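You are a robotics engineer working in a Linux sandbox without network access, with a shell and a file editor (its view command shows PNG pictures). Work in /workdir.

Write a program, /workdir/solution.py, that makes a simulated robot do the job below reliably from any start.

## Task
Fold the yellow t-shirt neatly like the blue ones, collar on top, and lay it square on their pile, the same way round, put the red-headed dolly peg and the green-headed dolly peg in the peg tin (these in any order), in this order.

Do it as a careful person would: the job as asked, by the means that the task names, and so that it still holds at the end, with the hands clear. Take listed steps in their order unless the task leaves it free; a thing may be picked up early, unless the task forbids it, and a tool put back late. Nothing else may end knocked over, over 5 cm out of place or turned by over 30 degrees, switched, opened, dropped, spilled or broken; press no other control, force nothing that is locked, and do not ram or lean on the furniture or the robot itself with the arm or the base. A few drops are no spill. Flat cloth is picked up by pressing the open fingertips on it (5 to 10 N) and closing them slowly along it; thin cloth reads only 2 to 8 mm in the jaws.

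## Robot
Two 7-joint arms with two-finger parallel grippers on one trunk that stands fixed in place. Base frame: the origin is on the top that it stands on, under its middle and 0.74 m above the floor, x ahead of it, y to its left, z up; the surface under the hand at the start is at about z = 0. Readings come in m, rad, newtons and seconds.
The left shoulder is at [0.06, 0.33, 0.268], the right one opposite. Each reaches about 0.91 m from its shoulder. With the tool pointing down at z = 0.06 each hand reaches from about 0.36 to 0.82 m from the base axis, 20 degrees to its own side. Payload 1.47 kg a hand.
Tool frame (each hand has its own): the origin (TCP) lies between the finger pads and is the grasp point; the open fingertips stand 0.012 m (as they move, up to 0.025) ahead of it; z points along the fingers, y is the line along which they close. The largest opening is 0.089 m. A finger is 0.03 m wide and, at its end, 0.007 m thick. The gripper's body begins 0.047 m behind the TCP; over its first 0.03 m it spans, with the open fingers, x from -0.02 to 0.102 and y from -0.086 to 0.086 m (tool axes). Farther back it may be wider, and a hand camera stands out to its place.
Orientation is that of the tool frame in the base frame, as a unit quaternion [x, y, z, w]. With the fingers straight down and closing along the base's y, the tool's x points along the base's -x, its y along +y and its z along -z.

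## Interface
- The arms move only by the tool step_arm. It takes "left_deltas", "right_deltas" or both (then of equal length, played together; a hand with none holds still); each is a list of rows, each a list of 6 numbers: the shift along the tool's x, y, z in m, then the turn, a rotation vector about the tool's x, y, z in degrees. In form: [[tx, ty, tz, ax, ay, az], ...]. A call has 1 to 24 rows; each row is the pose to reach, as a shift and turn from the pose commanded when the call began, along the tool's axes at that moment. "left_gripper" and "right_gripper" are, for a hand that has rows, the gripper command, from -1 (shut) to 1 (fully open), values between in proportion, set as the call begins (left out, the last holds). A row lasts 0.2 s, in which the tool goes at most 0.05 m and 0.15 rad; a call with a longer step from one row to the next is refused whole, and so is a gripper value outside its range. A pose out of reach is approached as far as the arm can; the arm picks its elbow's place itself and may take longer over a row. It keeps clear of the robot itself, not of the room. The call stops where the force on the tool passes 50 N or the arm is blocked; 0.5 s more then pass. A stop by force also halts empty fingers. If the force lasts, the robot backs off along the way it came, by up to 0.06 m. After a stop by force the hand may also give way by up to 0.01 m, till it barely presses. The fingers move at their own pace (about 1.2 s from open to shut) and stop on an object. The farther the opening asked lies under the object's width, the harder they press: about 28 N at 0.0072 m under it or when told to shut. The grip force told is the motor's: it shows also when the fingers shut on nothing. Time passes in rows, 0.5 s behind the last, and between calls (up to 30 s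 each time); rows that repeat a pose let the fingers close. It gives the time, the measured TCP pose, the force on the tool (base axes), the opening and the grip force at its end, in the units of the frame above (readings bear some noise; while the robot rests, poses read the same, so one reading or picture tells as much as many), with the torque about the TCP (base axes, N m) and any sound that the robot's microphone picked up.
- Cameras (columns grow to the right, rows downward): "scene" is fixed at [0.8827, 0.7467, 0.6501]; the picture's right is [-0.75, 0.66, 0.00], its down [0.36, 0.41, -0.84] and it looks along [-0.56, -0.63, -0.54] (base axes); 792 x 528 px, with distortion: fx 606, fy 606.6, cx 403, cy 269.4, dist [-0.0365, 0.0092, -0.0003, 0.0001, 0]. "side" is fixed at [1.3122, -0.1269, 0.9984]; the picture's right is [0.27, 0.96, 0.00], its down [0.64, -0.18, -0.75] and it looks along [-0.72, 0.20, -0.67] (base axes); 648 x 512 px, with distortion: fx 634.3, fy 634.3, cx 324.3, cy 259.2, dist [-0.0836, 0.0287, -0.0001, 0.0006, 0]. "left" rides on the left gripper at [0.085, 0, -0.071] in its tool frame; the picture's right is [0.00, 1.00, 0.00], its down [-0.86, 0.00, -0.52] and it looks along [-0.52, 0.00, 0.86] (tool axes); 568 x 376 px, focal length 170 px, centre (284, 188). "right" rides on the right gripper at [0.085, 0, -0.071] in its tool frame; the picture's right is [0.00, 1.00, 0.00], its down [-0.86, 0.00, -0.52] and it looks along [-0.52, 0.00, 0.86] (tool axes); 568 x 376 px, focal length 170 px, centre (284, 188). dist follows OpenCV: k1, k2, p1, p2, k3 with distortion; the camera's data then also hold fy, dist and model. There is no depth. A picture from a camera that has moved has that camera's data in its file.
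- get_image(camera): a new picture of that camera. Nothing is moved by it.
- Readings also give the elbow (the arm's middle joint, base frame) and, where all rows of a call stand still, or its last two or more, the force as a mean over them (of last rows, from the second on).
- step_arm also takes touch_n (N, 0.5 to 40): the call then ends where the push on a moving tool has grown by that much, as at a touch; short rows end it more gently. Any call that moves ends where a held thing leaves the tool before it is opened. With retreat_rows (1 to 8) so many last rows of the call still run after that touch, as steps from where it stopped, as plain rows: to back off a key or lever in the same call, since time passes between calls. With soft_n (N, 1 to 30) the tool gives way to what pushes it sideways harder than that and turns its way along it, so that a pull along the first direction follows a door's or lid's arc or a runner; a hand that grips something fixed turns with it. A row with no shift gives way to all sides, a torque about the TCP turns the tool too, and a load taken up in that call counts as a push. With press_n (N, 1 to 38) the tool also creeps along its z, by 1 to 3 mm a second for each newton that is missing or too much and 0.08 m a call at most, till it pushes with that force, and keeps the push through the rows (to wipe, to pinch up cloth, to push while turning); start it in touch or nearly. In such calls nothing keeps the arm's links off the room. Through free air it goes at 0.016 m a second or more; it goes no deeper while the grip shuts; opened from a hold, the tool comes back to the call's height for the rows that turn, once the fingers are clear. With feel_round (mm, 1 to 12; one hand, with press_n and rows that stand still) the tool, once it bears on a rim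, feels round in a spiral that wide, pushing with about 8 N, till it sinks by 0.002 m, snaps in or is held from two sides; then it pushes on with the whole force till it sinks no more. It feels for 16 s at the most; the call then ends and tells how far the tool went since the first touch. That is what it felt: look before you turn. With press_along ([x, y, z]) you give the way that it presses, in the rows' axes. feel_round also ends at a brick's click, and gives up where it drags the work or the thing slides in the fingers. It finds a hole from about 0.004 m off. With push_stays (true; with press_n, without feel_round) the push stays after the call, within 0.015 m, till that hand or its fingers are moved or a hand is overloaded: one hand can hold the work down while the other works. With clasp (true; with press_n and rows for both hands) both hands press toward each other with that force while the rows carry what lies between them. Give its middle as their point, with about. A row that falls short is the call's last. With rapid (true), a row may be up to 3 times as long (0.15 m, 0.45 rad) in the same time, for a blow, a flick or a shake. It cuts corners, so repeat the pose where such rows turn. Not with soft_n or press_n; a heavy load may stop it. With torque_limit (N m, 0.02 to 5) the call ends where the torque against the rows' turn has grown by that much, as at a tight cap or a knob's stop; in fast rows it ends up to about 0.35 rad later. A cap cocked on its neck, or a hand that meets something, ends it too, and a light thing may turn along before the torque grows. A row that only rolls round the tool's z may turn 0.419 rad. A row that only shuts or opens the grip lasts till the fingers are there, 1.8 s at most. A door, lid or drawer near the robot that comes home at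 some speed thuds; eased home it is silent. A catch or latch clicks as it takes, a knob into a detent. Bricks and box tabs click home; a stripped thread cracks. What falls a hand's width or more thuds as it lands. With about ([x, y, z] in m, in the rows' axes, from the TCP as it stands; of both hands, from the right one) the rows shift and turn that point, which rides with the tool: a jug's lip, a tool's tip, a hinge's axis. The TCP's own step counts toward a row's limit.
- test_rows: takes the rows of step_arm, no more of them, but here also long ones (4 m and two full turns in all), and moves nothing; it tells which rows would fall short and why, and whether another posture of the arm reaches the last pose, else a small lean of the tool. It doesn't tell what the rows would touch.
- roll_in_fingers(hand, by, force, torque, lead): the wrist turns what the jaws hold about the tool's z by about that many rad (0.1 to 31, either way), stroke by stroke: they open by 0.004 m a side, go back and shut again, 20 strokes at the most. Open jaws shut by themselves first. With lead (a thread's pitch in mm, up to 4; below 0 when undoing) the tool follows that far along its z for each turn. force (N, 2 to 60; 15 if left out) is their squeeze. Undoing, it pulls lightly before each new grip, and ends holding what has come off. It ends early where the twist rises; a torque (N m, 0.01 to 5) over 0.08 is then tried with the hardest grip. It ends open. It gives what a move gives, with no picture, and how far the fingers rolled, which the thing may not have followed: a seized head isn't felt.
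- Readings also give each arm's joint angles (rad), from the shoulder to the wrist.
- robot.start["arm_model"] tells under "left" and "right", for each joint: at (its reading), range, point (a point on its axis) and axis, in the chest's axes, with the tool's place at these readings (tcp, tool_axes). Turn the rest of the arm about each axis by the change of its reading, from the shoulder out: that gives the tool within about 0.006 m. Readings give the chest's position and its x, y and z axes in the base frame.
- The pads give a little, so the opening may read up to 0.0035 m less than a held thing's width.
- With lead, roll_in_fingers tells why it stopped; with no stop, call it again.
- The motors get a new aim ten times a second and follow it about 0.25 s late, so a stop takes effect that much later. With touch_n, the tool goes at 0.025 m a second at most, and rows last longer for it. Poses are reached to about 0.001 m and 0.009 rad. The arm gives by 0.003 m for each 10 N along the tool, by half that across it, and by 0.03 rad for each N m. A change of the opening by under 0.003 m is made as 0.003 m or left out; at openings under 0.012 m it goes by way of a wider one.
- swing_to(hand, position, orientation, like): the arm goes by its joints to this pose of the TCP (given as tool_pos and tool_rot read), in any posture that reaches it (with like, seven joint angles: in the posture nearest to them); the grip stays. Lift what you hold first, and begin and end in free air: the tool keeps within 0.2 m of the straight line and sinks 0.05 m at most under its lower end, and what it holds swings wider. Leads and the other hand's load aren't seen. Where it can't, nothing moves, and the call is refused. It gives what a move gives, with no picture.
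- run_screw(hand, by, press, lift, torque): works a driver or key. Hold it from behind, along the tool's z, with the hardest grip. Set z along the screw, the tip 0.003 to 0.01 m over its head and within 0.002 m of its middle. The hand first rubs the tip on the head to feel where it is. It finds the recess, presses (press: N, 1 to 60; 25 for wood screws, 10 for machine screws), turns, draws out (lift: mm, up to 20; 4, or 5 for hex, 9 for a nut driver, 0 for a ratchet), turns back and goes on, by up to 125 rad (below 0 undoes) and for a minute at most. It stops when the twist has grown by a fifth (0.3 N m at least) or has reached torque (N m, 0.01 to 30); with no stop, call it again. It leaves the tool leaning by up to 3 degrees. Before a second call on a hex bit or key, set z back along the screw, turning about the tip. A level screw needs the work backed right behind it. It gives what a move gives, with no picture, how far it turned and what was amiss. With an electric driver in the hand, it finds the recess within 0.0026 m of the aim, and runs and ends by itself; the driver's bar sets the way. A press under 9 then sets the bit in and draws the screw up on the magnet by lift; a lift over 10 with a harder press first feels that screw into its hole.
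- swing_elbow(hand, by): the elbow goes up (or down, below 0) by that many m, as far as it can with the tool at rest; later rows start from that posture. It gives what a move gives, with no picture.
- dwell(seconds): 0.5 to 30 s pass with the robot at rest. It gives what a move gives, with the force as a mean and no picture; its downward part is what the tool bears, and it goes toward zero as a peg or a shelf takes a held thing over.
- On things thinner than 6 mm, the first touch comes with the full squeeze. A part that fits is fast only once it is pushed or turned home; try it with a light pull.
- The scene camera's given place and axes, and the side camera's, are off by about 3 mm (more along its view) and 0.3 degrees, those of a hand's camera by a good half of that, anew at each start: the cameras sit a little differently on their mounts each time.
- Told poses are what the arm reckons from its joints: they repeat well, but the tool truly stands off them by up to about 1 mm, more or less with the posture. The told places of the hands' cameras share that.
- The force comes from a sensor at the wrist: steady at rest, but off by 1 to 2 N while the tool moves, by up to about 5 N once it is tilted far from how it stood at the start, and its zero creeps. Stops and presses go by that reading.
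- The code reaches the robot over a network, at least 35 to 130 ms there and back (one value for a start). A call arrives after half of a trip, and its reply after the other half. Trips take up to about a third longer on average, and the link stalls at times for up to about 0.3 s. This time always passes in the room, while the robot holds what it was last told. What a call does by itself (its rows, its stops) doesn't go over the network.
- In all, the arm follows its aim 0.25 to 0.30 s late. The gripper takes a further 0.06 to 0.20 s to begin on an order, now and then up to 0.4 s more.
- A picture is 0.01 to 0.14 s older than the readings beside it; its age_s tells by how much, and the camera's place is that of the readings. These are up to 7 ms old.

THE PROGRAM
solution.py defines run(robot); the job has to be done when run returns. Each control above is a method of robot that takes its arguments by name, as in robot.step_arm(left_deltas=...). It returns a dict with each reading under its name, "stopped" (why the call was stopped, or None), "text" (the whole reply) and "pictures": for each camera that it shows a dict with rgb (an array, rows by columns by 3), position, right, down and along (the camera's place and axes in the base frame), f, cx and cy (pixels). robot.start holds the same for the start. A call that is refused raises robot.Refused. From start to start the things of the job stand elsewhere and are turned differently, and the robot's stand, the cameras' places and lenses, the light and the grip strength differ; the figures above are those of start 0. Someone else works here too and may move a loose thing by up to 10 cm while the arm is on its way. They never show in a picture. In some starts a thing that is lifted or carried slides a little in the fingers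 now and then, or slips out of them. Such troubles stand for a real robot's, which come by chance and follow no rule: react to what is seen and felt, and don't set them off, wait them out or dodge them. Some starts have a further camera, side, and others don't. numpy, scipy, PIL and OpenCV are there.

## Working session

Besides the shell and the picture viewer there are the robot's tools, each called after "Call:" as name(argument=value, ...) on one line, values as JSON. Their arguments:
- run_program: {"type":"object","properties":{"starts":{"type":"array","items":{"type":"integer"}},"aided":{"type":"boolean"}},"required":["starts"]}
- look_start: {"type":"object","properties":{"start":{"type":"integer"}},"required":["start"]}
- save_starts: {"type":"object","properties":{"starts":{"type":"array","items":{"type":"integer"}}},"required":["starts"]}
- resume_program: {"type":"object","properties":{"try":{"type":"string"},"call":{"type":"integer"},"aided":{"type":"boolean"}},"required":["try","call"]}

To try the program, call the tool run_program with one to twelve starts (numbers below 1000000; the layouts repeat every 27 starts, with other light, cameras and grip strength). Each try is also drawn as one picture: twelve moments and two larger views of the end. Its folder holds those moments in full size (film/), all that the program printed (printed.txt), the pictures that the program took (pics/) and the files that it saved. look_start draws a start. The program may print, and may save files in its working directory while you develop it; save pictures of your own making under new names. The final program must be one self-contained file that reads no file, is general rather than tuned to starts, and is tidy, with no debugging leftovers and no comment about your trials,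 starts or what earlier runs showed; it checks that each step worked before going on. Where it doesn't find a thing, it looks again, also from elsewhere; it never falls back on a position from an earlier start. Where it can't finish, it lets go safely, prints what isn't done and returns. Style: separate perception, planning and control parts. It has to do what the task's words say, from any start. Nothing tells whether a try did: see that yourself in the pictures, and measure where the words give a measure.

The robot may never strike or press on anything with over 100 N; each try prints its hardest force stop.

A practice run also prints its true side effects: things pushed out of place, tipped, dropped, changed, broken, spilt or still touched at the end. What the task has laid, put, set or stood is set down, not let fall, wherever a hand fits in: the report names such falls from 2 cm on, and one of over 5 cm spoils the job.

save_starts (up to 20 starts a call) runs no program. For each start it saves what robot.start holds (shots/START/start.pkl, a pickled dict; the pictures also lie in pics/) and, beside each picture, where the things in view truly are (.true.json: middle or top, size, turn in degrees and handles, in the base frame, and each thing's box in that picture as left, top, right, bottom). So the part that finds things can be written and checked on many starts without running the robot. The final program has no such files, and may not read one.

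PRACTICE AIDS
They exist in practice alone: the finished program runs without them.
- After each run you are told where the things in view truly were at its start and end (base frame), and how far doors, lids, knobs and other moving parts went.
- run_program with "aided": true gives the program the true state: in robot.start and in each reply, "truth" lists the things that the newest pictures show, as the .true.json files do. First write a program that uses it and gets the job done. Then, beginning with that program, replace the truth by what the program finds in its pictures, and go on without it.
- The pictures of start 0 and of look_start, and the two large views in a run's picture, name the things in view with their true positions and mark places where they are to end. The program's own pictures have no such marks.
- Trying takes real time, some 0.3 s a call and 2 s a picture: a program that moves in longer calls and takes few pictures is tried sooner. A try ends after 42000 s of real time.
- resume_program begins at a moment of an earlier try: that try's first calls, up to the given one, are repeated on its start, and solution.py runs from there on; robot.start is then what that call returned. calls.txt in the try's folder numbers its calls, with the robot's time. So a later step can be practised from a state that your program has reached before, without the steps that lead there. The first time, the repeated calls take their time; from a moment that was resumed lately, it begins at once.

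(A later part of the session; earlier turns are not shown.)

```bash
cd /workdir && cat src/3_planning.py src/4_control.py
```

```text
# ======================================================================================= planning
# Heights here are those of the fingertips. A way maps each hand that moves to its list of poses.

NARROW, MEDIUM, WIDE = 0.03, 0.035, 0.045  # openings for pinching cloth
PEG_OPENING = 0.028
PINCH_HEIGHT = 0.006
PEG_CARRY_HEIGHT = TIN_RIM + 0.07  # clears the rim even with a peg that hangs by its end
GRIP_SPAN = 0.14  # between the hands on the shoulders
HEM_INSET = 0.038  # from the hem to the grip that folds a side in
# The room that a pinch needs beside the low things on the left (1) and the basket on the right (-1):
HAND_ROOM = {1: 0.04, -1: 0.09}  # with the jaws opening toward them
FLAT_ROOM = {1: 0.018, -1: 0.048}  # with the hand's flat side toward them


def finger_axis(lean):
    tip = np.radians(np.hypot(*lean))
    return np.append(np.radians(lean) * np.sinc(tip / np.pi), -np.cos(tip))


def tips_at(xy, z, yaw, lean=(0, 0)):
    """The pose that puts the fingertips at a place."""
    return pose(xy, z, yaw, lean) - np.append(FINGERTIP * finger_axis(lean), [0, 0, 0])


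def tips_of(tool):
    return tool[:3] + FINGERTIP * finger_axis(tool[4:])


def strain(hand, tool):
    """How far the wrist would lie outside the range that the arm covers well; 0 within it."""
    fingers = finger_axis(tool[4:])
    flange = tool[:3] - 0.247 * fingers - SHOULDER[hand]
    outward = flange * [1, 1, 0]
    span = np.linalg.norm(flange - 0.076 * unit(outward - (outward @ fingers) * fingers))
    return max(span - 0.642, 0.148 - span, 0.165 - np.linalg.norm(outward), 0.0)


def easiest(hand, options):
    """The first of the poses that is within reach, or else the one that is nearest to it."""
    tried = []
    for tool in options:
        tried.append(tool)
        if strain(hand, tool) == 0:
            return tool
    return min(tried, key=lambda tool: strain(hand, tool))


def reaching(hand, xy, z, yaw, lean=(0, 0)):
    """Fingertips at a place, leaned from or toward the shoulder as far as the arm's reach asks for."""
    outward = direction(bearing(hand, xy))
    radial = np.dot(lean, outward)
    sideways = lean - radial * outward
    is_far = np.linalg.norm(xy - SHOULDER[hand][:2]) > 0.45
    leans = np.arange(radial, 66, 1.5) if is_far else np.arange(radial, -36, -1.5)
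    fade = 15 if is_far else np.inf
    return easiest(hand, (tips_at(xy, z, yaw, tip * outward + sideways * max(0, 1 - abs(tip - radial) / fade))
                          for tip in leans))


def pinching(hand, xy, yaw, tip=0, surface=0.0):
    """A pose just over flat cloth. It only tips about the line of closing, so that both fingers bear."""
    tips = sorted(range(-25, 23), key=lambda other: abs(other - tip))
    return easiest(hand, (tips_at(xy, surface + PINCH_HEIGHT + 0.015 * abs(np.sin(np.radians(tip))), yaw,
                                  tip * direction(yaw)) for tip in tips))


def raised(hand, tool, rise):
    """The pose lifted, and drawn in toward the shoulder if it would get out of reach."""
    lifted = shifted(tool, z=rise)
    return shifted(lifted, min(0, strain(hand, tool) - strain(hand, lifted)) * direction(bearing(hand, tool)))


def usable_yaw(hand, xy, yaw):
    """The nearest yaw that keeps the wrist's last joint off its stop."""
    return bearing(hand, xy) + np.clip((yaw - bearing(hand, xy)) % 360, 20, 340)


def overhead(hand, xy, wide=False):
    """A pose from which the hand's camera looks down on a place."""
    return reaching(hand, xy - 0.03 * AHEAD, 0.335 if wide else 0.25, 180, (15 if wide else 22, 0))


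def aside(hand, others):
    """A waiting pose that leaves the other hand room for its poses."""
    side = 1 if hand == 'left' else -1
    y = side * max([0.05 * side + 0.25] + [side * tool[1] + 0.3 for tool in others])
    return pose((0.35, y), 0.27, 180)


def as_way(moments):
    """Turns a list of simultaneous poses into a way."""
    return {hand: [moment[hand] for moment in moments] for hand in moments[0]}


def apart(axis, distance):
    """A shift for each hand, out to its own side of an axis."""
    return {'left': distance * left_of(axis), 'right': -distance * left_of(axis)}


def room(obstacles, origin, way, half_width=0.05):
    """How far it is from the origin to the first obstacle in a lane along the given way."""
    along, across = Box(origin, way, 0, 0).local(obstacles).T
    return along[(along > 0) & (np.abs(across) < half_width)].min(initial=0.4)


def plan_hem_place(table_end, obstacles):
    """Where the middle of the hem goes so that the flat shirt is clear of things and well within reach."""
    def merit(hem):
        body = Box(hem - SHIRT_LENGTH / 2 * AHEAD, AHEAD, SHIRT_LENGTH, SHIRT_WIDTH)
        sleeves = Box(hem - [0.31, 0.012], AHEAD, 0.17, 0.455)  # with room for the hand on the basket's side
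        clearance = min(body.distance(obstacles).min(initial=0.032) - 0.012, sleeves.distance(obstacles).min(initial=0.02))
        grips = [pinching('right', hem - [0.335, 0.185], 180), pinching('left', hem - [HEM_INSET, 0.15], 180)]
        cramp = sum(strain(hand, grip) + 0.0005 * np.hypot(*grip[4:]) for hand, grip in zip(HANDS[::-1], grips))
        return (clearance - cramp - max(0.0, hem[0] + 0.04 - table_end) - 0.05 * abs(hem[1] + 0.04)
                - 0.1 * abs(hem[0] - 0.545))

    return max((np.array([x, y]) for x in (0.52, 0.53, 0.545, 0.56) for y in np.arange(-0.12, 0.041, 0.01)), key=merit)


def plan_stretch_lane(hem, obstacles):
    """The y along which the shirt is first laid down. It tends to hang a little left of the hands."""
    left, right = (room(obstacles, hem - 0.08 * AHEAD, side * left_of(AHEAD), 0.13) for side in (1, -1))
    beside_hand = room(obstacles, np.array([0.29, hem[1]]), -left_of(AHEAD), 0.09)
    return max(hem[1] + (left - right) / 2 - 0.02, hem[1] - beside_hand + 0.245, -0.1)


def plan_sleeve_grip(hand, tip, outward):
    """A pinch on a corner that sticks out of the heap, and the pose from which the hand slides in."""
    depth, turn, run_up = (0.038, 180, 0.05) if hand == 'left' else (0.022, -90, 0.005)
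    xy = tip - depth * outward
    grip = pinching(hand, xy, usable_yaw(hand, xy, heading(outward) + turn))
    return grip, shifted(grip, run_up * outward, 0.014)


def is_cramped(grip, obstacles):
    """Whether the right hand lacks the room for a grip, so near to its shoulder, the trunk or the basket."""
    return (strain('right', grip) > 0 or np.linalg.norm(grip[:2]) < 0.15
            or np.linalg.norm(obstacles - grip[:2], axis=1).min(initial=1) < 0.085)


def side_by_side(x, y, z, span, yaws=(180, 180), lean=(0, 0)):
    return {hand: reaching(hand, np.array([x, y + side * span / 2]), z, yaw, lean)
            for hand, side, yaw in zip(HANDS, (1, -1), yaws)}


def plan_lift_by_sleeves(grips, y, yaws):
    """Lifts the heap clear, a little toward the open, and hangs it up between the hands."""
    hung, lifted = side_by_side(0.42, y, 0.335, 0.36, yaws), {}
    for hand, grip in grips.items():
        lifted[hand] = reaching(hand, (0.8 * tips_of(grip) + 0.2 * tips_of(hung[hand]))[:2], 0.145, grip[3])
    return as_way([lifted, hung])


def plan_lay_by_sleeves(y, span, table_end, yaws):
    """Lowers the hanging shirt toward the robot, so that it lands on its front with the hem far."""
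    back = max(0.0, 0.53 - table_end)
    profile = ((0.585, 0.305, 15, 0), (0.535, 0.245, 10, 0), (0.33, 0.075, 0, 0), (0.24, 0.045, 0, 0.06))
    return as_way([side_by_side(x - back, y, z, span - slack, yaws, (lean, 0)) for x, z, lean, slack in profile])


def plan_hem_grips(hem, obstacles):
    """Grips on both ends of the hem, or as near to them as there is room, and their distances from its middle."""
    middle, grips, reaches = hem.at(-0.017), {}, []
    for hand, side in zip(HANDS, (1, -1)):
        outward = side * left_of(hem.axis)
        reaches.append(min(hem.width / 2 - NARROW / 2, room(obstacles, middle, outward) - HAND_ROOM[side]))
        grips[hand] = pinching(hand, middle + reaches[-1] * outward, heading(hem.axis) + 180)
    return grips, reaches


def plan_lay_by_hem(hem, span):
    """Lowers the shirt that hangs by its hem away from the robot, so that the collar lands near."""
    profile = ((0.43, 0.405), (0.39, 0.355), (0.09, 0.065), (0.02, 0.01))
    return as_way([side_by_side(hem[0] - back, hem[1], z, span) for back, z in profile])


def turn_over(start, end, low):
    """Share of the way, place and height along which a flap is turned over without being pulled."""
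    radius = np.linalg.norm(end - start) / 2
    profile = ((0.2, 0.55, 0.004), (0.5, 0.87, 0.007), (0.8, 0.52, 0.014), (1, 0, 0.02), (1, 0, low))
    return [(share, start + share * (end - start), rise * radius + extra) for share, rise, extra in profile]


def plan_side_fold(cloth, body, side, half_width, table_end, obstacles):
    """Grips on the sleeve and the hem of one side (1 is left), the way that folds them in, and the strokes after it."""
    outward = side * left_of(body.axis)
    hem_inset = max(HEM_INSET, body.at(body.length / 2, side * SHIRT_WIDTH / 2)[0] - table_end + 0.03)
    places = (0.1 - body.length / 2, body.length / 2 - hem_inset)
    grips, way, strokes = {}, {}, {}
    for hand, along in zip(HANDS[::side], places):
        middle = body.at(along)
        edge, space = extent(cloth.points, middle, outward), room(obstacles, middle, outward)
        # What lies beyond the grip is not turned over, and has to end up inside the strip all the same.
        if space - HAND_ROOM[side] > min(edge - 0.019, (edge + half_width) / 2 + 0.023):
            grip = min(edge - 0.011, space - HAND_ROOM[side])
            yaw, tip, loss, stroke = heading(body.axis) + 180, 0, 0.031, 0.03
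        else:
            grip = min(edge - 0.015, space - FLAT_ROOM[side])
            yaw, tip, loss, stroke = heading(outward), 8, 0.07, 0.0
        end = min(2 * half_width - grip + loss, half_width - (edge - grip) - 0.005)
        grips[hand] = pinching(hand, middle + grip * outward, yaw, tip)
        way[hand] = [tips_at(xy, z, yaw, grips[hand][4:])
                     for _, xy, z in turn_over(middle + grip * outward, middle + end * outward, 0.016)]
        strokes[hand] = -np.clip(end + 0.01, 0, stroke) * outward
    return grips, way, strokes


def plan_half_fold(cloth, body, length):
    """Grips on both shoulders, and the way that lays them over the hem for a packet of this length."""
    shoulders, hem = (np.clip(off_centre(cloth, body, along), -0.015, 0.015)
                      for along in (0.05 - body.length / 2, body.length / 2 - 0.04))
    lanes = {hand: body.at(0, shoulders + side * GRIP_SPAN / 2) for hand, side in zip(HANDS, (1, -1))}
    depth = np.mean([extent(cloth.points, lane, -body.axis) for lane in lanes.values()]) - MEDIUM / 2 + 0.003
    tail = body.length / 2 - depth + MEDIUM / 2
    end = (2 * length - body.length / 2 - tail + 0.01) * body.axis + (hem - shoulders) * left_of(body.axis)
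    # The jaws lie along the slope of the shoulders; the hands lean alike, to keep clear of each other.
    yaws = {'left': heading(body.axis) + 250, 'right': heading(body.axis) + 110}
    grips = {'right': pinching('right', lanes['right'] - depth * body.axis, yaws['right'], 4)}
    grips['left'] = pinching('left', lanes['left'] - depth * body.axis, yaws['left'],
                             max(4, 2 - grips['right'][4:] @ direction(yaws['right'])))
    way = {}
    for hand, side in zip(HANDS, (1, -1)):
        way[hand] = []
        for share, xy, z in turn_over(lanes[hand] - depth * body.axis, lanes[hand] + end, 0.014):
            yaw = yaws[hand] + 40 * side * share
            tip = (1 - share) * grips[hand][4:] @ direction(yaws[hand]) + 6 * share
            way[hand].append(reaching(hand, xy, z, yaw, tip * direction(yaw) - 15 * max(0, 2 * share - 1) * body.axis))
    return grips, way


def plan_spin(packet, goal):
    """A press on the middle of the packet, and the way that slides it to the goal and turns it there."""
    turn = near_angle(heading(goal.axis) - heading(packet.axis), 0)
    yaw = near_angle(heading(packet.axis) + turn / 2, bearing('right', packet.centre) + 180, 180) - turn / 2
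    way = [tips_at(goal.centre, 0.0, yaw + share * turn) for share in (0.15, 0.6, 1)]
    return tips_at(packet.centre, 0.0, yaw), way


class Carry:
    """Takes the packet by both sides, just inside the hem that is hidden underneath, and lays it down elsewhere.

    The pinched ridges stiffen the packet, so that its fold hangs DROOP below the hands and well over LEAD ahead.
    """

    HIGH, DROOP, LEAD = 0.2, 0.09, 0.058
    # Each hand moves in as it shuts and out as it opens, so that the cloth between them is neither strained nor rucked.
    SQUEEZE, SPREAD = 0.011, 0.019

    def __init__(self, cloth, packet):
        self.packet = packet
        self.top = top_length(cloth, packet)
        self.hang = SHIRT_LENGTH - FOLD_LOSS - self.top - 0.024  # from the fold to the grips
        middle = packet.at(packet.length / 2 - self.hang)
        left, right = (extent(cloth.points, middle, side * left_of(packet.axis), 0.015) for side in (1, -1))
        self.middle = middle + (left - right) / 2 * left_of(packet.axis)
        self.span = left + right - WIDE + 0.012 - 2 * self.SQUEEZE

    def pair(self, middle, axis, z, wider=0.0, lean=8):
        """Both hands, leaning apart, beside a place, or as much short of it as the arms' reach asks for."""
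        for short in np.arange(0, 0.1, 0.003):
            poses = {hand: reaching(hand, middle - short * axis + (self.span / 2 + wider) * outward, z,
                                    heading(axis) + 180, -lean * outward)
                     for hand, outward in zip(HANDS, (left_of(axis), -left_of(axis)))}
            if not any(strain(hand, tool) for hand, tool in poses.items()):
                break
        return poses

    def grips(self):
        """The outer fingers stand on the table beside the packet, to scoop up all of its layers."""
        return self.pair(self.middle, self.packet.axis, 0.01, self.SQUEEZE, 13)

    def squeeze(self):
        return apart(self.packet.axis, -self.SQUEEZE)

    def spread(self, goal):
        return apart(goal.axis, self.SPREAD)

    def lift(self):
        return as_way([self.pair(self.middle + ahead * self.packet.axis, self.packet.axis, z)
                       for ahead, z in ((0.03, self.DROOP), (0.07, self.HIGH))])

    def goal_on(self, pile):
        """The middle of the pile, or as near to it as the fold can be set down."""
        goal = Box(pile.at(0, -0.003), pile.axis, 0, 0)
        wanted = goal.at(self.top / 2 - self.LEAD)
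        reached = tips_of(self.pair(wanted, goal.axis, PILE_TOP + self.DROOP)['right'])[:2]
        return Box(goal.at(min(0.0, (reached - wanted) @ goal.axis + 0.02)), goal.axis, 0, 0)

    def cross(self, start, goal):
        """From a place in the air to where the fold hangs just beyond its place on the goal."""
        end = goal.at(self.top / 2 - self.LEAD)
        return as_way([self.pair(start + share * (end - start), goal.axis, self.HIGH) for share in np.linspace(0, 1, 7)[1:]])

    def lay(self, goal, surface):
        """Sets the fold down and draws the packet out flat, until it lies centred on the goal."""
        profile = ((self.LEAD, self.DROOP), (self.hang - 0.024, 0.05), (self.hang - 0.008, 0.028), (self.hang - 0.003, 0.012))
        return as_way([self.pair(goal.at(self.top / 2 - back), goal.axis, surface + rise) for back, rise in profile])


def misfit(cloth, packet, pile):
    """How far the packet overhangs the pile and falls short of its edges at the worst, and the shift that centres it."""
    half = np.array([pile.length, pile.width]) / 2
    low, high = np.percentile(pile.local(cloth.points), [0.3, 99.7], axis=0)
    low[0] = min(low[0], pile.local(packet.at(packet.length / 2 - top_length(cloth, packet)))[0])
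    beyond = np.append(high - half, -low - half)
    return beyond.max(), -beyond.min(), pile.centre - pile.at(*(low + high) / 2)


def plan_tug(cloth, packet, shift):
    """A pinch round the closed edge that leads when the packet on the pile is shifted, and the way that pulls it."""
    outward = max((packet.axis, left_of(packet.axis), -left_of(packet.axis)), key=lambda edge: edge @ shift)
    if outward @ shift < 0.6 * np.linalg.norm(shift):
        return None
    xy = packet.centre + (extent(cloth.points, packet.centre, outward) - WIDE / 2 + 0.004) * outward
    grip = pinching('left', xy, near_angle(heading(outward) + 90, 135, 180), surface=PILE_TOP + 0.004)
    pull = shift - 0.004 * outward
    return {'left': grip}, {'left': [shifted(grip, z=0.016), shifted(grip, pull, 0.016), shifted(grip, pull, 0.004)]}


def over_peg(peg, z):
    """The left hand across a peg, its camera turned away from the pile."""
    xy = peg.at(0.003)
    return reaching('left', xy, z, near_angle(heading(peg.axis), max(115, bearing('left', xy) + 115), 180))


def crowds_pile(peg, pile):
    """Whether the hand, taking this peg, would brush a shirt that lies on the pile."""
    knuckles = np.array([peg.at(along, across) for along in (-0.018, 0.018) for across in (-0.05, 0, 0.05)])
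    return pile.distance(knuckles).min() < 0.006


def plan_peg_rest(free, clearance, hem, pile, tin):
    """A place on the bare table near the tin where a peg is in nobody's way, or None."""
    reach = np.linalg.norm(free - SHOULDER['left'][:2], axis=1)
    good = (clearance > 0.052) & (reach > 0.23) & (reach < 0.62) & (pile.distance(free) > 0.08)
    good &= np.abs(free[:, 1] - hem[1]) > 0.3
    if not good.any():
        return None
    return Box(free[good][tin.distance(free[good]).argmin()], left_of(AHEAD), PEG_LENGTH, PEG_WIDTH)


def plan_peg_bed(tin, taken, shift):
    """Where a peg goes in the tin: along it, beside the middle, away from a peg that lies there."""
    side = -np.sign(tin.local(taken[0])[1]) if taken else np.sign(left_of(tin.axis) @ (tin.centre - SHOULDER['left'][:2]))
    return Box(tin.at(shift, 0.011 * side), tin.axis, PEG_LENGTH, PEG_WIDTH)


# ======================================================================================== control

class Arms:
    """Moves both arms through poses and reports what they hold."""

    def __init__(self, robot):
        self.robot = robot
        self.state = robot.start

    def pose(self, hand):
        position = np.array(self.state[hand + '_tool_pos'])
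        rotation = Rotation.from_quat(self.state[hand + '_tool_rot'])
        fingers = rotation.apply([0, 0, 1])
        lean = direction(heading(fingers)) * np.degrees(np.arccos(np.clip(-fingers[2], -1, 1)))
        yaw = heading((lean_rotation(lean).inv() * rotation).apply([-1, 0, 0]))
        last_joint = np.degrees(self.state[hand + '_joint angles'][6]) * (1 if hand == 'left' else -1)
        return pose(position, position[2], near_angle(yaw, bearing(hand, position) + 180 + last_joint), lean)

    def between_hands(self):
        return np.mean([tips_of(self.pose(hand))[:2] for hand in HANDS], axis=0)

    def width(self, hand):
        return self.state[hand + '_width']

    def push(self, hand):
        return self.state[hand + '_contact_force'][2]

    def holds_cloth(self, hand):
        return 0.001 < self.width(hand) < 0.018

    def holds_peg(self):
        return 0.009 < self.width('left') < 0.022

    def photo(self, hand):
        return self.robot.get_image(camera=hand)['pictures'][hand]

    def _step(self, rows, opening, **options):
        for hand, deltas in rows.items():
            options[hand + '_deltas'] = np.asarray(deltas, float).tolist()
            if opening is not None:
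                options[hand + '_gripper'] = 2 * opening / FULL_OPENING - 1
        self.state = self.robot.step_arm(**options)
        return self.state['stopped']

    def _commanded(self, hand):
        """The commanded pose, which lies below the measured one while the hand presses."""
        return shifted(self.pose(hand), z=-0.0004 * self.push(hand) if self.push(hand) > 3 else 0.0)

    def _deltas(self, hand, poses):
        start = self._commanded(hand)
        back = orientation(start).inv()
        return [np.append(back.apply(tool[:3] - start[:3]), (back * orientation(tool)).as_rotvec(degrees=True))
                for tool in poses]

    def _play(self, rows, opening, **options):
        """One call with a row for each pose."""
        stopped = self._step({hand: self._deltas(hand, poses) for hand, poses in rows.items()}, opening, **options)
        if stopped:
            raise Trouble(stopped)

    def _rows(self, way, stride, turn):
        """Cuts a way into rows, equally many for all hands. Yaws go round the last joint's stop."""
        legs = {hand: [self.pose(hand)] + [pose(tool, tool[2], near_angle(tool[3], bearing(hand, tool) + 180), tool[4:])
                                           for tool in poses] for hand, poses in way.items()}
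        rows = {hand: [] for hand in way}
        count = len(next(iter(way.values())))
        for leg, longest in enumerate(np.broadcast_to(stride, count)):
            moves = {hand: poses[leg + 1] - poses[leg] for hand, poses in legs.items()}
            parts = max(max(np.linalg.norm(move[:3]) / longest, 1.1 * np.radians(np.linalg.norm(move[3:])) / turn)
                        for move in moves.values())
            shares = np.linspace(0, 1, max(1, int(np.ceil(parts))) + 1)[1:]
            for hand, move in moves.items():
                rows[hand] += [legs[hand][leg] + share * move for share in shares]
        return rows

    def move(self, way, stride=0.045, opening=None, leeway=0.15, **options):
        """Follows a way, straying by the leeway at most. Returns True if it ended early at a touch that was asked for."""
        way = {hand: poses if isinstance(poses, list) else [poses] for hand, poses in way.items()}
        turn = 0.4 if options.get('rapid') else 0.14
        for _ in range(8):
            rows = self._rows(way, stride, turn)
            stopped = self._step({hand: self._deltas(hand, poses[:24]) for hand, poses in rows.items()},
                                 opening, **options)
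            if stopped and 'touch_n' in options:
                return True
            if stopped:
                raise Trouble(stopped)
            # A call also ends at a row that falls short: go on with the rows after it.
            gaps = sum(np.linalg.norm((np.array(poses[:24]) - self.pose(hand)) * [1, 1, 1, 2e-3, 2e-3, 2e-3], axis=1)
                       for hand, poses in rows.items())
            done = len(gaps) if gaps[-1] < 0.012 * len(way) else gaps.argmin() + 2
            way, stride = {hand: poses[done:] for hand, poses in rows.items()}, np.max(stride)
            if gaps.min() > leeway or (gaps[-1] > 0.04 and not any(way.values())):
                break
            if not any(way.values()):
                return False
        raise Trouble('a hand cannot reach its place')

    def travel(self, way, opening=None):
        self.move(way, 0.11, opening, rapid=True)

    def swing(self, hand, tool):
        """Goes to a pose in the arm's plain elbow-up posture."""
        side, turn = (1 if hand == 'left' else -1), bearing(hand, tool)
        like = [-side * np.radians(turn), -0.2, 0, 1.7, 0, 1.4, side * np.radians(near_angle(tool[3] - turn - 180, 0))]
        try:
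            self.state = self.robot.swing_to(hand=hand, position=tool[:3].tolist(), like=[float(q) for q in like],
                                             orientation=orientation(tool).as_quat().tolist())
        except self.robot.Refused:
            self.move({hand: tool})

    def stay(self, hands, rows, opening=None, **options):
        stopped = self._step({hand: np.zeros((rows, 6)) for hand in hands}, opening, **options)
        if stopped:
            raise Trouble(stopped)

    def press(self, grips, opening, force, run_up=None):
        """Comes down on the given poses and presses the fingertips on what lies there."""
        last = run_up or {hand: shifted(grip, z=0.03) for hand, grip in grips.items()}
        way = {hand: [raised(hand, last[hand], rise) for rise in (0.1, 0.04, 0)] + [grips[hand]] for hand in grips}
        self.move(way, [0.1, 0.06, 0.04, 0.025], opening, rapid=True)
        for _ in range(3):
            self.stay(grips, 3, press_n=force)
            if all(self.push(hand) > force - 3 for hand in grips):
                return
        raise Trouble('the fingertips found nothing to press on')

    def pinch(self, grips, opening, run_up=None):
        self.press(grips, opening, 7, run_up)
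        self.stay(grips, 1, opening=0)
        self.check_cloth(grips)

    def _shift_with_jaws(self, shifts, opening, rows):
        """Shifts each hand in the time that its jaws take to move."""
        shares = np.minimum(0.35 * np.arange(1, rows + 1), 1)
        self._play({hand: [shifted(self._commanded(hand), share * shift) for share in shares]
                    for hand, shift in shifts.items()}, opening)

    def pinch_edges(self, grips, squeeze):
        """Pinches thick edges, each hand moving by its squeeze as it shuts."""
        self.press(grips, WIDE, 6)
        self._shift_with_jaws(squeeze, 0, 7)
        self.check_cloth(grips)

    def release_edges(self, spread):
        self._shift_with_jaws(spread, WIDE, 3)
        self.release(spread, WIDE)

    def check_cloth(self, hands):
        if not all(self.holds_cloth(hand) for hand in hands):
            raise Trouble('the cloth is not in the jaws')

    def carry_cloth(self, way, stride=0.045, **options):
        self.move(way, stride, leeway=0.025, **options)
        self.check_cloth(way)

    def release(self, hands, opening, strokes=None):
        """Opens, strokes the cloth's end flat by a shift for each hand, and rises."""
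        profile = [(0, 0)] * 3 + [(1 / 3, 0), (2 / 3, 0), (1, 0)] * bool(strokes) + [(1, 0.03), (1, 0.06), (1, 0.09)]
        strokes = strokes or dict.fromkeys(hands, np.zeros(2))
        self._play({hand: [raised(hand, shifted(self.pose(hand), share * strokes[hand]), rise) for share, rise in profile]
                    for hand in hands}, opening)

    def let_go(self):
        """Sets down whatever is held, opens and rises."""
        holding = [hand for hand in HANDS if 0.001 < self.width(hand) < 0.024]
        if holding:
            down = {hand: shifted(self.pose(hand), z=0.015 - tips_of(self.pose(hand))[2]) for hand in holding}
            self.move({hand: shifted(tool, z=0.09) for hand, tool in down.items() if self.pose(hand)[2] > tool[2] + 0.09}
                      or {hand: self.pose(hand) for hand in holding})
            self.move(down, touch_n=4)
        self.release([hand for hand in HANDS if hand in holding or self.pose(hand)[2] < 0.15] or HANDS, MEDIUM)
```

```bash
cd /workdir && cat src/5_job.py; cat dev/a_full.py
```

```text
# ============================================================================================ job

class Job:
    """The steps of the job. Each looks first, acts, and is checked by the next look."""

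    def __init__(self, robot):
        self.robot = robot
        self.arms = Arms(robot)
        self.table_end = self.obstacles = self.hem_place = self.pile = self.tin = None
        self.cloth = None  # as last seen; None once it has been touched
        self.cloth_place, self.cloth_is_wide = None, False

    # ------------------------------------------------------------------------------------ looking

    def search(self, hand, find, what, first, wide=False):
        """Looks down on the first place, then on others, until find makes something of a picture."""
        others = [(0.45, 0.3), (0.3, 0.42), (0.55, 0.15), (0.35, 0.1)]
        for index, place in enumerate([first] + [np.array(other) * (1, 1 if hand == 'left' else -0.5) for other in others]):
            self.look_from({hand: overhead(hand, place, wide or index > 0)})
            found = find(self.arms.photo(hand))
            if found is not None:
                return found
        raise Trouble(f'{what} cannot be found')

    def look_from(self, views):
        """Brings hands to viewing poses; a hand that has none steps aside."""
        goals = {hand: views.get(hand, aside(hand, views.values())) for hand in HANDS}
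        way = {hand: goal for hand, goal in goals.items() if np.linalg.norm(self.arms.pose(hand)[:3] - goal[:3]) > 0.01}
        if way:
            self.arms.travel(way, None if self.arms.holds_peg() else FULL_OPENING)

    def survey(self):
        self.arms.swing('left', pose((0.36, 0.36), 0.36, 180, (20, 0)))
        self.arms.swing('right', pose((0.29, -0.1), 0.38, 180, (20, 0)))
        left, right = self.arms.photo('left'), self.arms.photo('right')
        self.table_end, self.obstacles = find_room(right)
        self.hem_place = plan_hem_place(self.table_end, self.obstacles)
        cloth = find_cloth(right, 0.02)
        self.cloth_place = self.hem_place - 0.2 * AHEAD if cloth is None else cloth.points.mean(axis=0)
        self.pile = find_pile(left) or self.search('left', find_pile, 'the pile', np.array([0.45, 0.48]))
        self.tin = find_tin(left) or self.search('left', find_tin, 'the tin', np.array([0.4, 0.25]))
        return find_free_table(left)

    def look_at_cloth(self):
        """The shirt as it lies now, seen from nearly straight above it."""
        for _ in range(3):
            if self.cloth is not None:
                break
            on_pile = self.pile.distance(self.cloth_place) < 0.03
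            height = PILE_TOP + 0.012 if on_pile else 0.005 if self.cloth_is_wide else 0.01
            cloth = self.search('left' if self.cloth_place[1] > 0.15 else 'right', lambda picture: find_cloth(picture, height),
                                'the yellow shirt', self.cloth_place, self.cloth_is_wide)
            low, high = cloth.points.min(axis=0), cloth.points.max(axis=0)
            is_wide = (high - low).max() > 0.33
            if np.linalg.norm((low + high) / 2 - self.cloth_place) < 0.09 and is_wide <= self.cloth_is_wide:
                self.cloth = cloth
            self.cloth_place, self.cloth_is_wide = (low + high) / 2, is_wide
        if self.cloth is None:
            raise Trouble('the yellow shirt cannot be seen whole')
        return self.cloth

    def look_at_pile(self):
        for _ in range(3):
            earlier, self.pile = self.pile, self.search('left', find_pile, 'the pile', self.pile.centre)
            if np.linalg.norm(self.pile.centre - earlier.centre) < 0.04:
                break

    # -------------------------------------------------------------------------------------- shirt

    def achieve(self, is_done, act, tries=3):
        """Acts on the shirt until it is seen to be as wanted. Returns whether it is."""
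        for _ in range(tries):
            cloth = self.look_at_cloth()
            if is_done(cloth):
                return True
            self.cloth = None
            try:
                if act(cloth) is False:
                    return False
            except (Trouble, self.robot.Refused) as trouble:
                print(f'A move on the shirt failed: {trouble}')
                self.arms.let_go()
        return is_done(self.look_at_cloth())

    def expect_cloth(self, place, is_wide):
        self.cloth_place, self.cloth_is_wide = place, is_wide

    def is_flat(self, cloth):
        body = find_body(cloth)
        return (body is not None and body.width > SHIRT_WIDTH - 0.05 and abs(heading(body.axis)) < 10
                and cloth.area > 0.85 * SHIRT_LENGTH * SHIRT_WIDTH
                and np.linalg.norm(body.at(body.length / 2) - self.hem_place) < 0.045)

    def spread(self, cloth):
        """One move toward a flat shirt."""
        hem = find_hem(cloth)
        if hem is not None and hem.width > 0.22 and cloth.area > 0.06:
            return self.lay_by_hem(hem)
        right_tip, left_tip = find_tips(cloth)
        plans = {'left': plan_sleeve_grip('left', *left_tip), 'right': plan_sleeve_grip('right', *right_tip)}
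        if is_cramped(plans['right'][0], self.obstacles):
            return self.drag_heap(*plans['left'])
        return self.stretch_by_sleeves(plans)

    def drag_heap(self, grip, run_up):
        """Pulls the heap into the open with the left hand."""
        self.look_from({'left': shifted(run_up, z=0.15)})
        self.arms.pinch({'left': grip}, NARROW, {'left': run_up})
        pull = np.array([0.45, self.hem_place[1] + 0.12]) - grip[:2]
        pull *= min(1, 0.16 / np.linalg.norm(pull))
        self.expect_cloth(self.cloth_place + 0.6 * pull, False)
        self.arms.carry_cloth({'left': [shifted(grip, 0.2 * pull, 0.009), shifted(grip, pull, 0.007)]}, 0.03)
        self.arms.release(['left'], WIDE, {'left': 0.02 * unit(pull)})

    def stretch_by_sleeves(self, plans):
        """Takes the heap by the two corners that stick out of it, stretches it and lays it down."""
        arms, y, yaws = self.arms, plan_stretch_lane(self.hem_place, self.obstacles), (270, 180)
        arms.pinch({hand: grip for hand, (grip, _) in plans.items()}, NARROW,
                   {hand: run_up for hand, (_, run_up) in plans.items()})
        self.expect_cloth(np.array([0.34, y]), True)
        arms.carry_cloth(plan_lift_by_sleeves({hand: arms.pose(hand) for hand in HANDS}, y, yaws))
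        span = self.stretch(side_by_side(0.42, y, 0.335, 0.52, yaws), 2.0)
        arms.carry_cloth(plan_lay_by_sleeves(y, span, self.table_end, yaws))
        arms.release(HANDS, WIDE)

    def stretch(self, poses, force):
        """Draws the hands apart until the cloth between them is taut. Returns a span just short of that."""
        self.arms.carry_cloth(poses, 0.01, touch_n=force)
        return tips_of(self.arms.pose('left'))[1] - tips_of(self.arms.pose('right'))[1] - 0.008

    def lay_by_hem(self, hem):
        """Hangs the shirt from the corners of its hem and lays it out flat, collar toward the robot."""
        grips, (left, right) = plan_hem_grips(hem, self.obstacles)
        arms, place, span = self.arms, self.hem_place + [0, (left - right) / 2], left + right
        arms.pinch(grips, NARROW)
        self.expect_cloth(self.hem_place - SHIRT_LENGTH / 2 * AHEAD, True)
        arms.carry_cloth(as_way([side_by_side(hem.centre[0] - 0.14, (hem.centre[1] + place[1]) / 2, 0.275, span - 0.01),
                                 side_by_side(0.25, place[1], 0.425, span - 0.01)]))
        span = self.stretch(side_by_side(0.25, place[1], 0.425, span + 0.05), 1.5)
        arms.carry_cloth(plan_lay_by_hem(place, span))
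        arms.release(HANDS, NARROW)

    def fold_side(self, side):
        """Folds one side in, so that the strip left is centred on the collar and as wide as the pile."""
        width = self.pile.width - 0.012

        def half_width(cloth, body):
            other = np.median(side_reach(cloth, body, -side))
            return width / 2 if other > width / 2 + 0.03 else np.clip(width - other, width / 2 - 0.012, width / 2 + 0.012)

        def is_done(cloth, tolerance=0.022):
            body = find_body(cloth)
            return body is not None and side_reach(cloth, body, side).max() < half_width(cloth, body) + tolerance

        def fold(cloth):
            body = find_body(cloth)
            if body is None:
                return False
            grips, way, strokes = plan_side_fold(cloth, body, side, half_width(cloth, body), self.table_end, self.obstacles)
            self.arms.pinch(grips, NARROW)
            self.arms.carry_cloth(way, 0.03)
            self.arms.release(HANDS, MEDIUM, strokes)

        return self.achieve(is_done, fold) or is_done(self.look_at_cloth(), 0.04)

    def fold_in_half(self, cloth):
        body = find_body(cloth)
        if body is None:
            return False
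        length = self.pile.length + 0.002
        grips, way = plan_half_fold(cloth, body, length)
        self.arms.pinch(grips, MEDIUM)
        self.expect_cloth(body.at(length / 2 + 0.02), False)
        self.arms.carry_cloth(way, 0.04)
        self.arms.release(HANDS, NARROW, dict.fromkeys(HANDS, 0.045 * body.axis))

    def packet_place(self):
        """Where the packet is turned the pile's way round: on the open table, well inside its far edge."""
        return Box(np.array([min(0.42, self.table_end - 0.15), self.hem_place[1]]), self.pile.axis, 0, 0)

    def spin(self, packet):
        """Presses on the packet's middle with spread fingers, and slides and turns it on the table."""
        grip, way = plan_spin(packet, self.packet_place())
        self.look_from({'right': shifted(grip, z=0.15)})
        self.arms.press({'right': grip}, FULL_OPENING, 5)
        self.expect_cloth(self.packet_place().centre, False)
        sunk = self.arms.pose('right')[2] - grip[2] - 0.0015
        self.arms.move({'right': [shifted(tool, z=sunk) for tool in way]}, 0.015, press_n=5)
        self.arms.move({'right': shifted(self.arms.pose('right'), z=0.09)})

    def bring_to_pile(self, cloth):
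        """One move of the packet: a turn on the table, or the carry onto the pile."""
        packet = find_packet(cloth)
        if packet is None:
            return False
        if packet.axis @ self.pile.axis < np.cos(np.radians(20)):
            return self.spin(packet)
        self.look_at_pile()
        self.look_from({})
        return self.carry_to_pile(Carry(cloth, packet))

    def carry_to_pile(self, carry):
        arms, goal = self.arms, carry.goal_on(self.pile)
        arms.pinch_edges(carry.grips(), carry.squeeze())
        arms.carry_cloth(carry.lift(), 0.035)
        try:
            arms.carry_cloth(carry.cross(arms.between_hands(), goal), 0.04)
        except Trouble:
            arms.move(carry.cross(arms.between_hands(), carry.packet))
            arms.move(carry.lay(carry.packet, 0.0), 0.025)
            raise
        self.expect_cloth(self.pile.centre, False)
        arms.carry_cloth(carry.lay(goal, PILE_TOP), 0.025)
        arms.release_edges(carry.spread(goal))

    def is_on_pile(self, cloth):
        packet = find_packet(cloth)
        return packet is not None and self.pile.distance(packet.centre) < 0

    def is_centred(self, cloth):
        packet = find_packet(cloth)
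        if packet is None:
            return False
        overhang, shortfall, shift = misfit(cloth, packet, self.pile)
        return (overhang < 0.02 and shortfall < 0.028) or np.linalg.norm(shift) < 0.012

    def tug(self, cloth):
        packet = find_packet(cloth)
        if packet is None:
            return False
        plan = plan_tug(cloth, packet, misfit(cloth, packet, self.pile)[2])
        if plan is None:
            return False
        grips, way = plan
        self.arms.pinch(grips, WIDE)
        self.arms.carry_cloth(way, 0.012)
        self.arms.release(['left'], WIDE)

    def do_shirt(self):
        for _ in range(2):
            if (self.achieve(self.is_flat, self.spread, 7) and self.fold_side(-1) and self.fold_side(1)
                    and self.achieve(lambda cloth: find_packet(cloth) is not None, self.fold_in_half)
                    and self.achieve(self.is_on_pile, self.bring_to_pile, 4)):
                if not self.achieve(self.is_centred, self.tug, 2):
                    print('The yellow shirt does not lie quite square on the pile.')
                return
        raise Trouble('it would not fold')

    # --------------------------------------------------------------------------------------- pegs

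    def peg_lookout(self):
        return self.tin.centre + 0.08 * AHEAD

    def pick_peg(self, peg, colour):
        """Takes a peg, after looking at it once more from right above."""
        arms = self.arms
        for _ in range(3):
            arms.travel({'left': over_peg(peg, 0.095)}, PEG_OPENING)
            earlier, peg = peg, find_peg(arms.photo('left'), colour, peg.centre)
            if peg is None:
                raise Trouble('it is no longer where it was seen')
            if np.linalg.norm(peg.centre - earlier.centre) < 0.015:
                break
        arms.move({'left': [over_peg(peg, 0.07), over_peg(peg, 0.034)]}, 0.03)
        arms.move({'left': over_peg(peg, -0.004)}, touch_n=4)
        if tips_of(arms.pose('left'))[2] > 0.019:
            raise Trouble('the fingers met something on the way down')
        arms.move({'left': shifted(arms.pose('left'), z=0.001)}, opening=0)
        self.carry_peg(peg)

    def carry_peg(self, bed):
        self.arms.move({'left': over_peg(bed, PEG_CARRY_HEIGHT)})
        if not self.arms.holds_peg():
            raise Trouble('it is not in the jaws')

    def set_peg_down(self, bed, floor):
        """Lowers the held peg until it touches. Lets go, and returns True, only if it went all the way down."""
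        arms = self.arms
        arms.move({'left': over_peg(bed, floor - 0.004)}, touch_n=3.5)
        if tips_of(arms.pose('left'))[2] > floor + 0.024:
            self.carry_peg(bed)
            return False
        arms.release(['left'], arms.width('left') + 0.009)
        return True

    def clear_pegs_from_pile(self, free, clearance):
        """Moves a peg aside that could not be taken later without brushing the folded shirt."""
        for colour in PEG_COLOURS:
            peg = find_peg(self.search('left', lambda picture: picture, 'a view', self.peg_lookout()), colour)
            rest = plan_peg_rest(free, clearance, self.hem_place, self.pile, self.tin)
            if peg is not None and rest is not None and crowds_pile(peg, self.pile):
                clearance = np.minimum(clearance, rest.distance(free))
                try:
                    self.pick_peg(peg, colour)
                    self.carry_peg(rest)
                    if not self.set_peg_down(rest, 0.0):
                        raise Trouble('something is in the way')
                except Trouble as trouble:
                    print(f'The {colour} peg could not be moved aside: {trouble}')
                    self.arms.let_go()

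    def look_into_tin(self):
        """Where the heads of the pegs in the tin lie, by colour."""
        def tin_and_heads(picture):
            tin = find_tin(picture)
            if tin is None or np.linalg.norm(tin.centre - self.tin.centre) > 0.15:
                return None
            return tin, heads_in_tin(picture, tin)

        self.tin, heads = self.search('left', tin_and_heads, 'the tin', self.peg_lookout())
        return heads

    def tin_has_stayed(self, bed):
        """A check from just above the tin, where the hand hides too much of it to find it afresh."""
        self.arms.move({'left': over_peg(bed, TIN_RIM + 0.022)}, touch_n=3.5)
        tin = find_tin(self.arms.photo('left'), self.tin)
        return tin is not None and np.linalg.norm(tin.centre - self.tin.centre) < 0.013

    def stow_peg(self, colour, heads):
        peg = self.search('left', lambda picture: find_peg(picture, colour), f'the {colour} peg', self.peg_lookout())
        self.pick_peg(peg, colour)
        # A peg that has slid in the jaws meets the rim with one end: it is tried again farther along the tin.
        for index, shift in enumerate((0, 0, 0.012, -0.012, 0.024, -0.024)):
            bed = plan_peg_bed(self.tin, [head for other, head in heads.items() if other != colour], shift)
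            self.carry_peg(bed)
            if (index > 0 or self.tin_has_stayed(bed)) and self.set_peg_down(bed, TIN_FLOOR):
                return
            heads = self.look_into_tin()
        self.carry_peg(peg)
        raise Trouble('it does not go down into the tin')

    def do_pegs(self):
        tries = dict.fromkeys(PEG_COLOURS, 0)
        while True:
            heads = self.look_into_tin()
            missing = [colour for colour in PEG_COLOURS if colour not in heads]
            if not missing:
                return
            colour = min(missing, key=tries.get)
            if tries[colour] == 5:
                raise Trouble('not in the tin: the ' + ' and the '.join(missing) + ' peg')
            tries[colour] += 1
            try:
                self.stow_peg(colour, heads)
            except (Trouble, self.robot.Refused) as trouble:
                print(f'A try with the {colour} peg failed: {trouble}')
                self.arms.let_go()


def run(robot):
    job = Job(robot)
    undone = 'the yellow shirt is not folded on the pile, and the pegs are not in the tin'
    try:
        job.clear_pegs_from_pile(*job.survey())
        job.do_shirt()
        undone = 'the pegs are not both in the tin'
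        job.do_pegs()
    except (Trouble, robot.Refused) as trouble:
        print(f'Not done: {undone} ({trouble}).')
        try:
            job.arms.let_go()
        except (Trouble, robot.Refused) as trouble:
            print(f'The hands could not be cleared: {trouble}')
    else:
        print('Done: the yellow shirt lies folded on the pile, and both pegs are in the tin.')
VARIANT = {}
_snap_after('carry_cloth', ('scene',))
_do_shirt, _spread, _half = Job.do_shirt, Job.spread, Job.fold_side
def do_shirt(self):
    self.robot.cap = self.robot.t + 190
    try: _do_shirt(self)
    except (Enough, Trouble) as e:
        self.robot.cap = 1e9; print('shirt given up', repr(e)); self.arms.let_go()
    self.robot.cap = self.robot.t + 75
def spread(self, cloth):
    if getattr(self, 'folded', False): raise Enough('second pass')
    return _spread(self, cloth)
def fold_side(self, side):
    self.folded = True; return _half(self, side)
Job.do_shirt, Job.spread, Job.fold_side = do_shirt, spread, fold_side
def run(robot):
    L = layout_of(robot)
    say('layout', L, VARIANT)
    try: _run(Spy(robot))
    except Enough: print('time cap')
```

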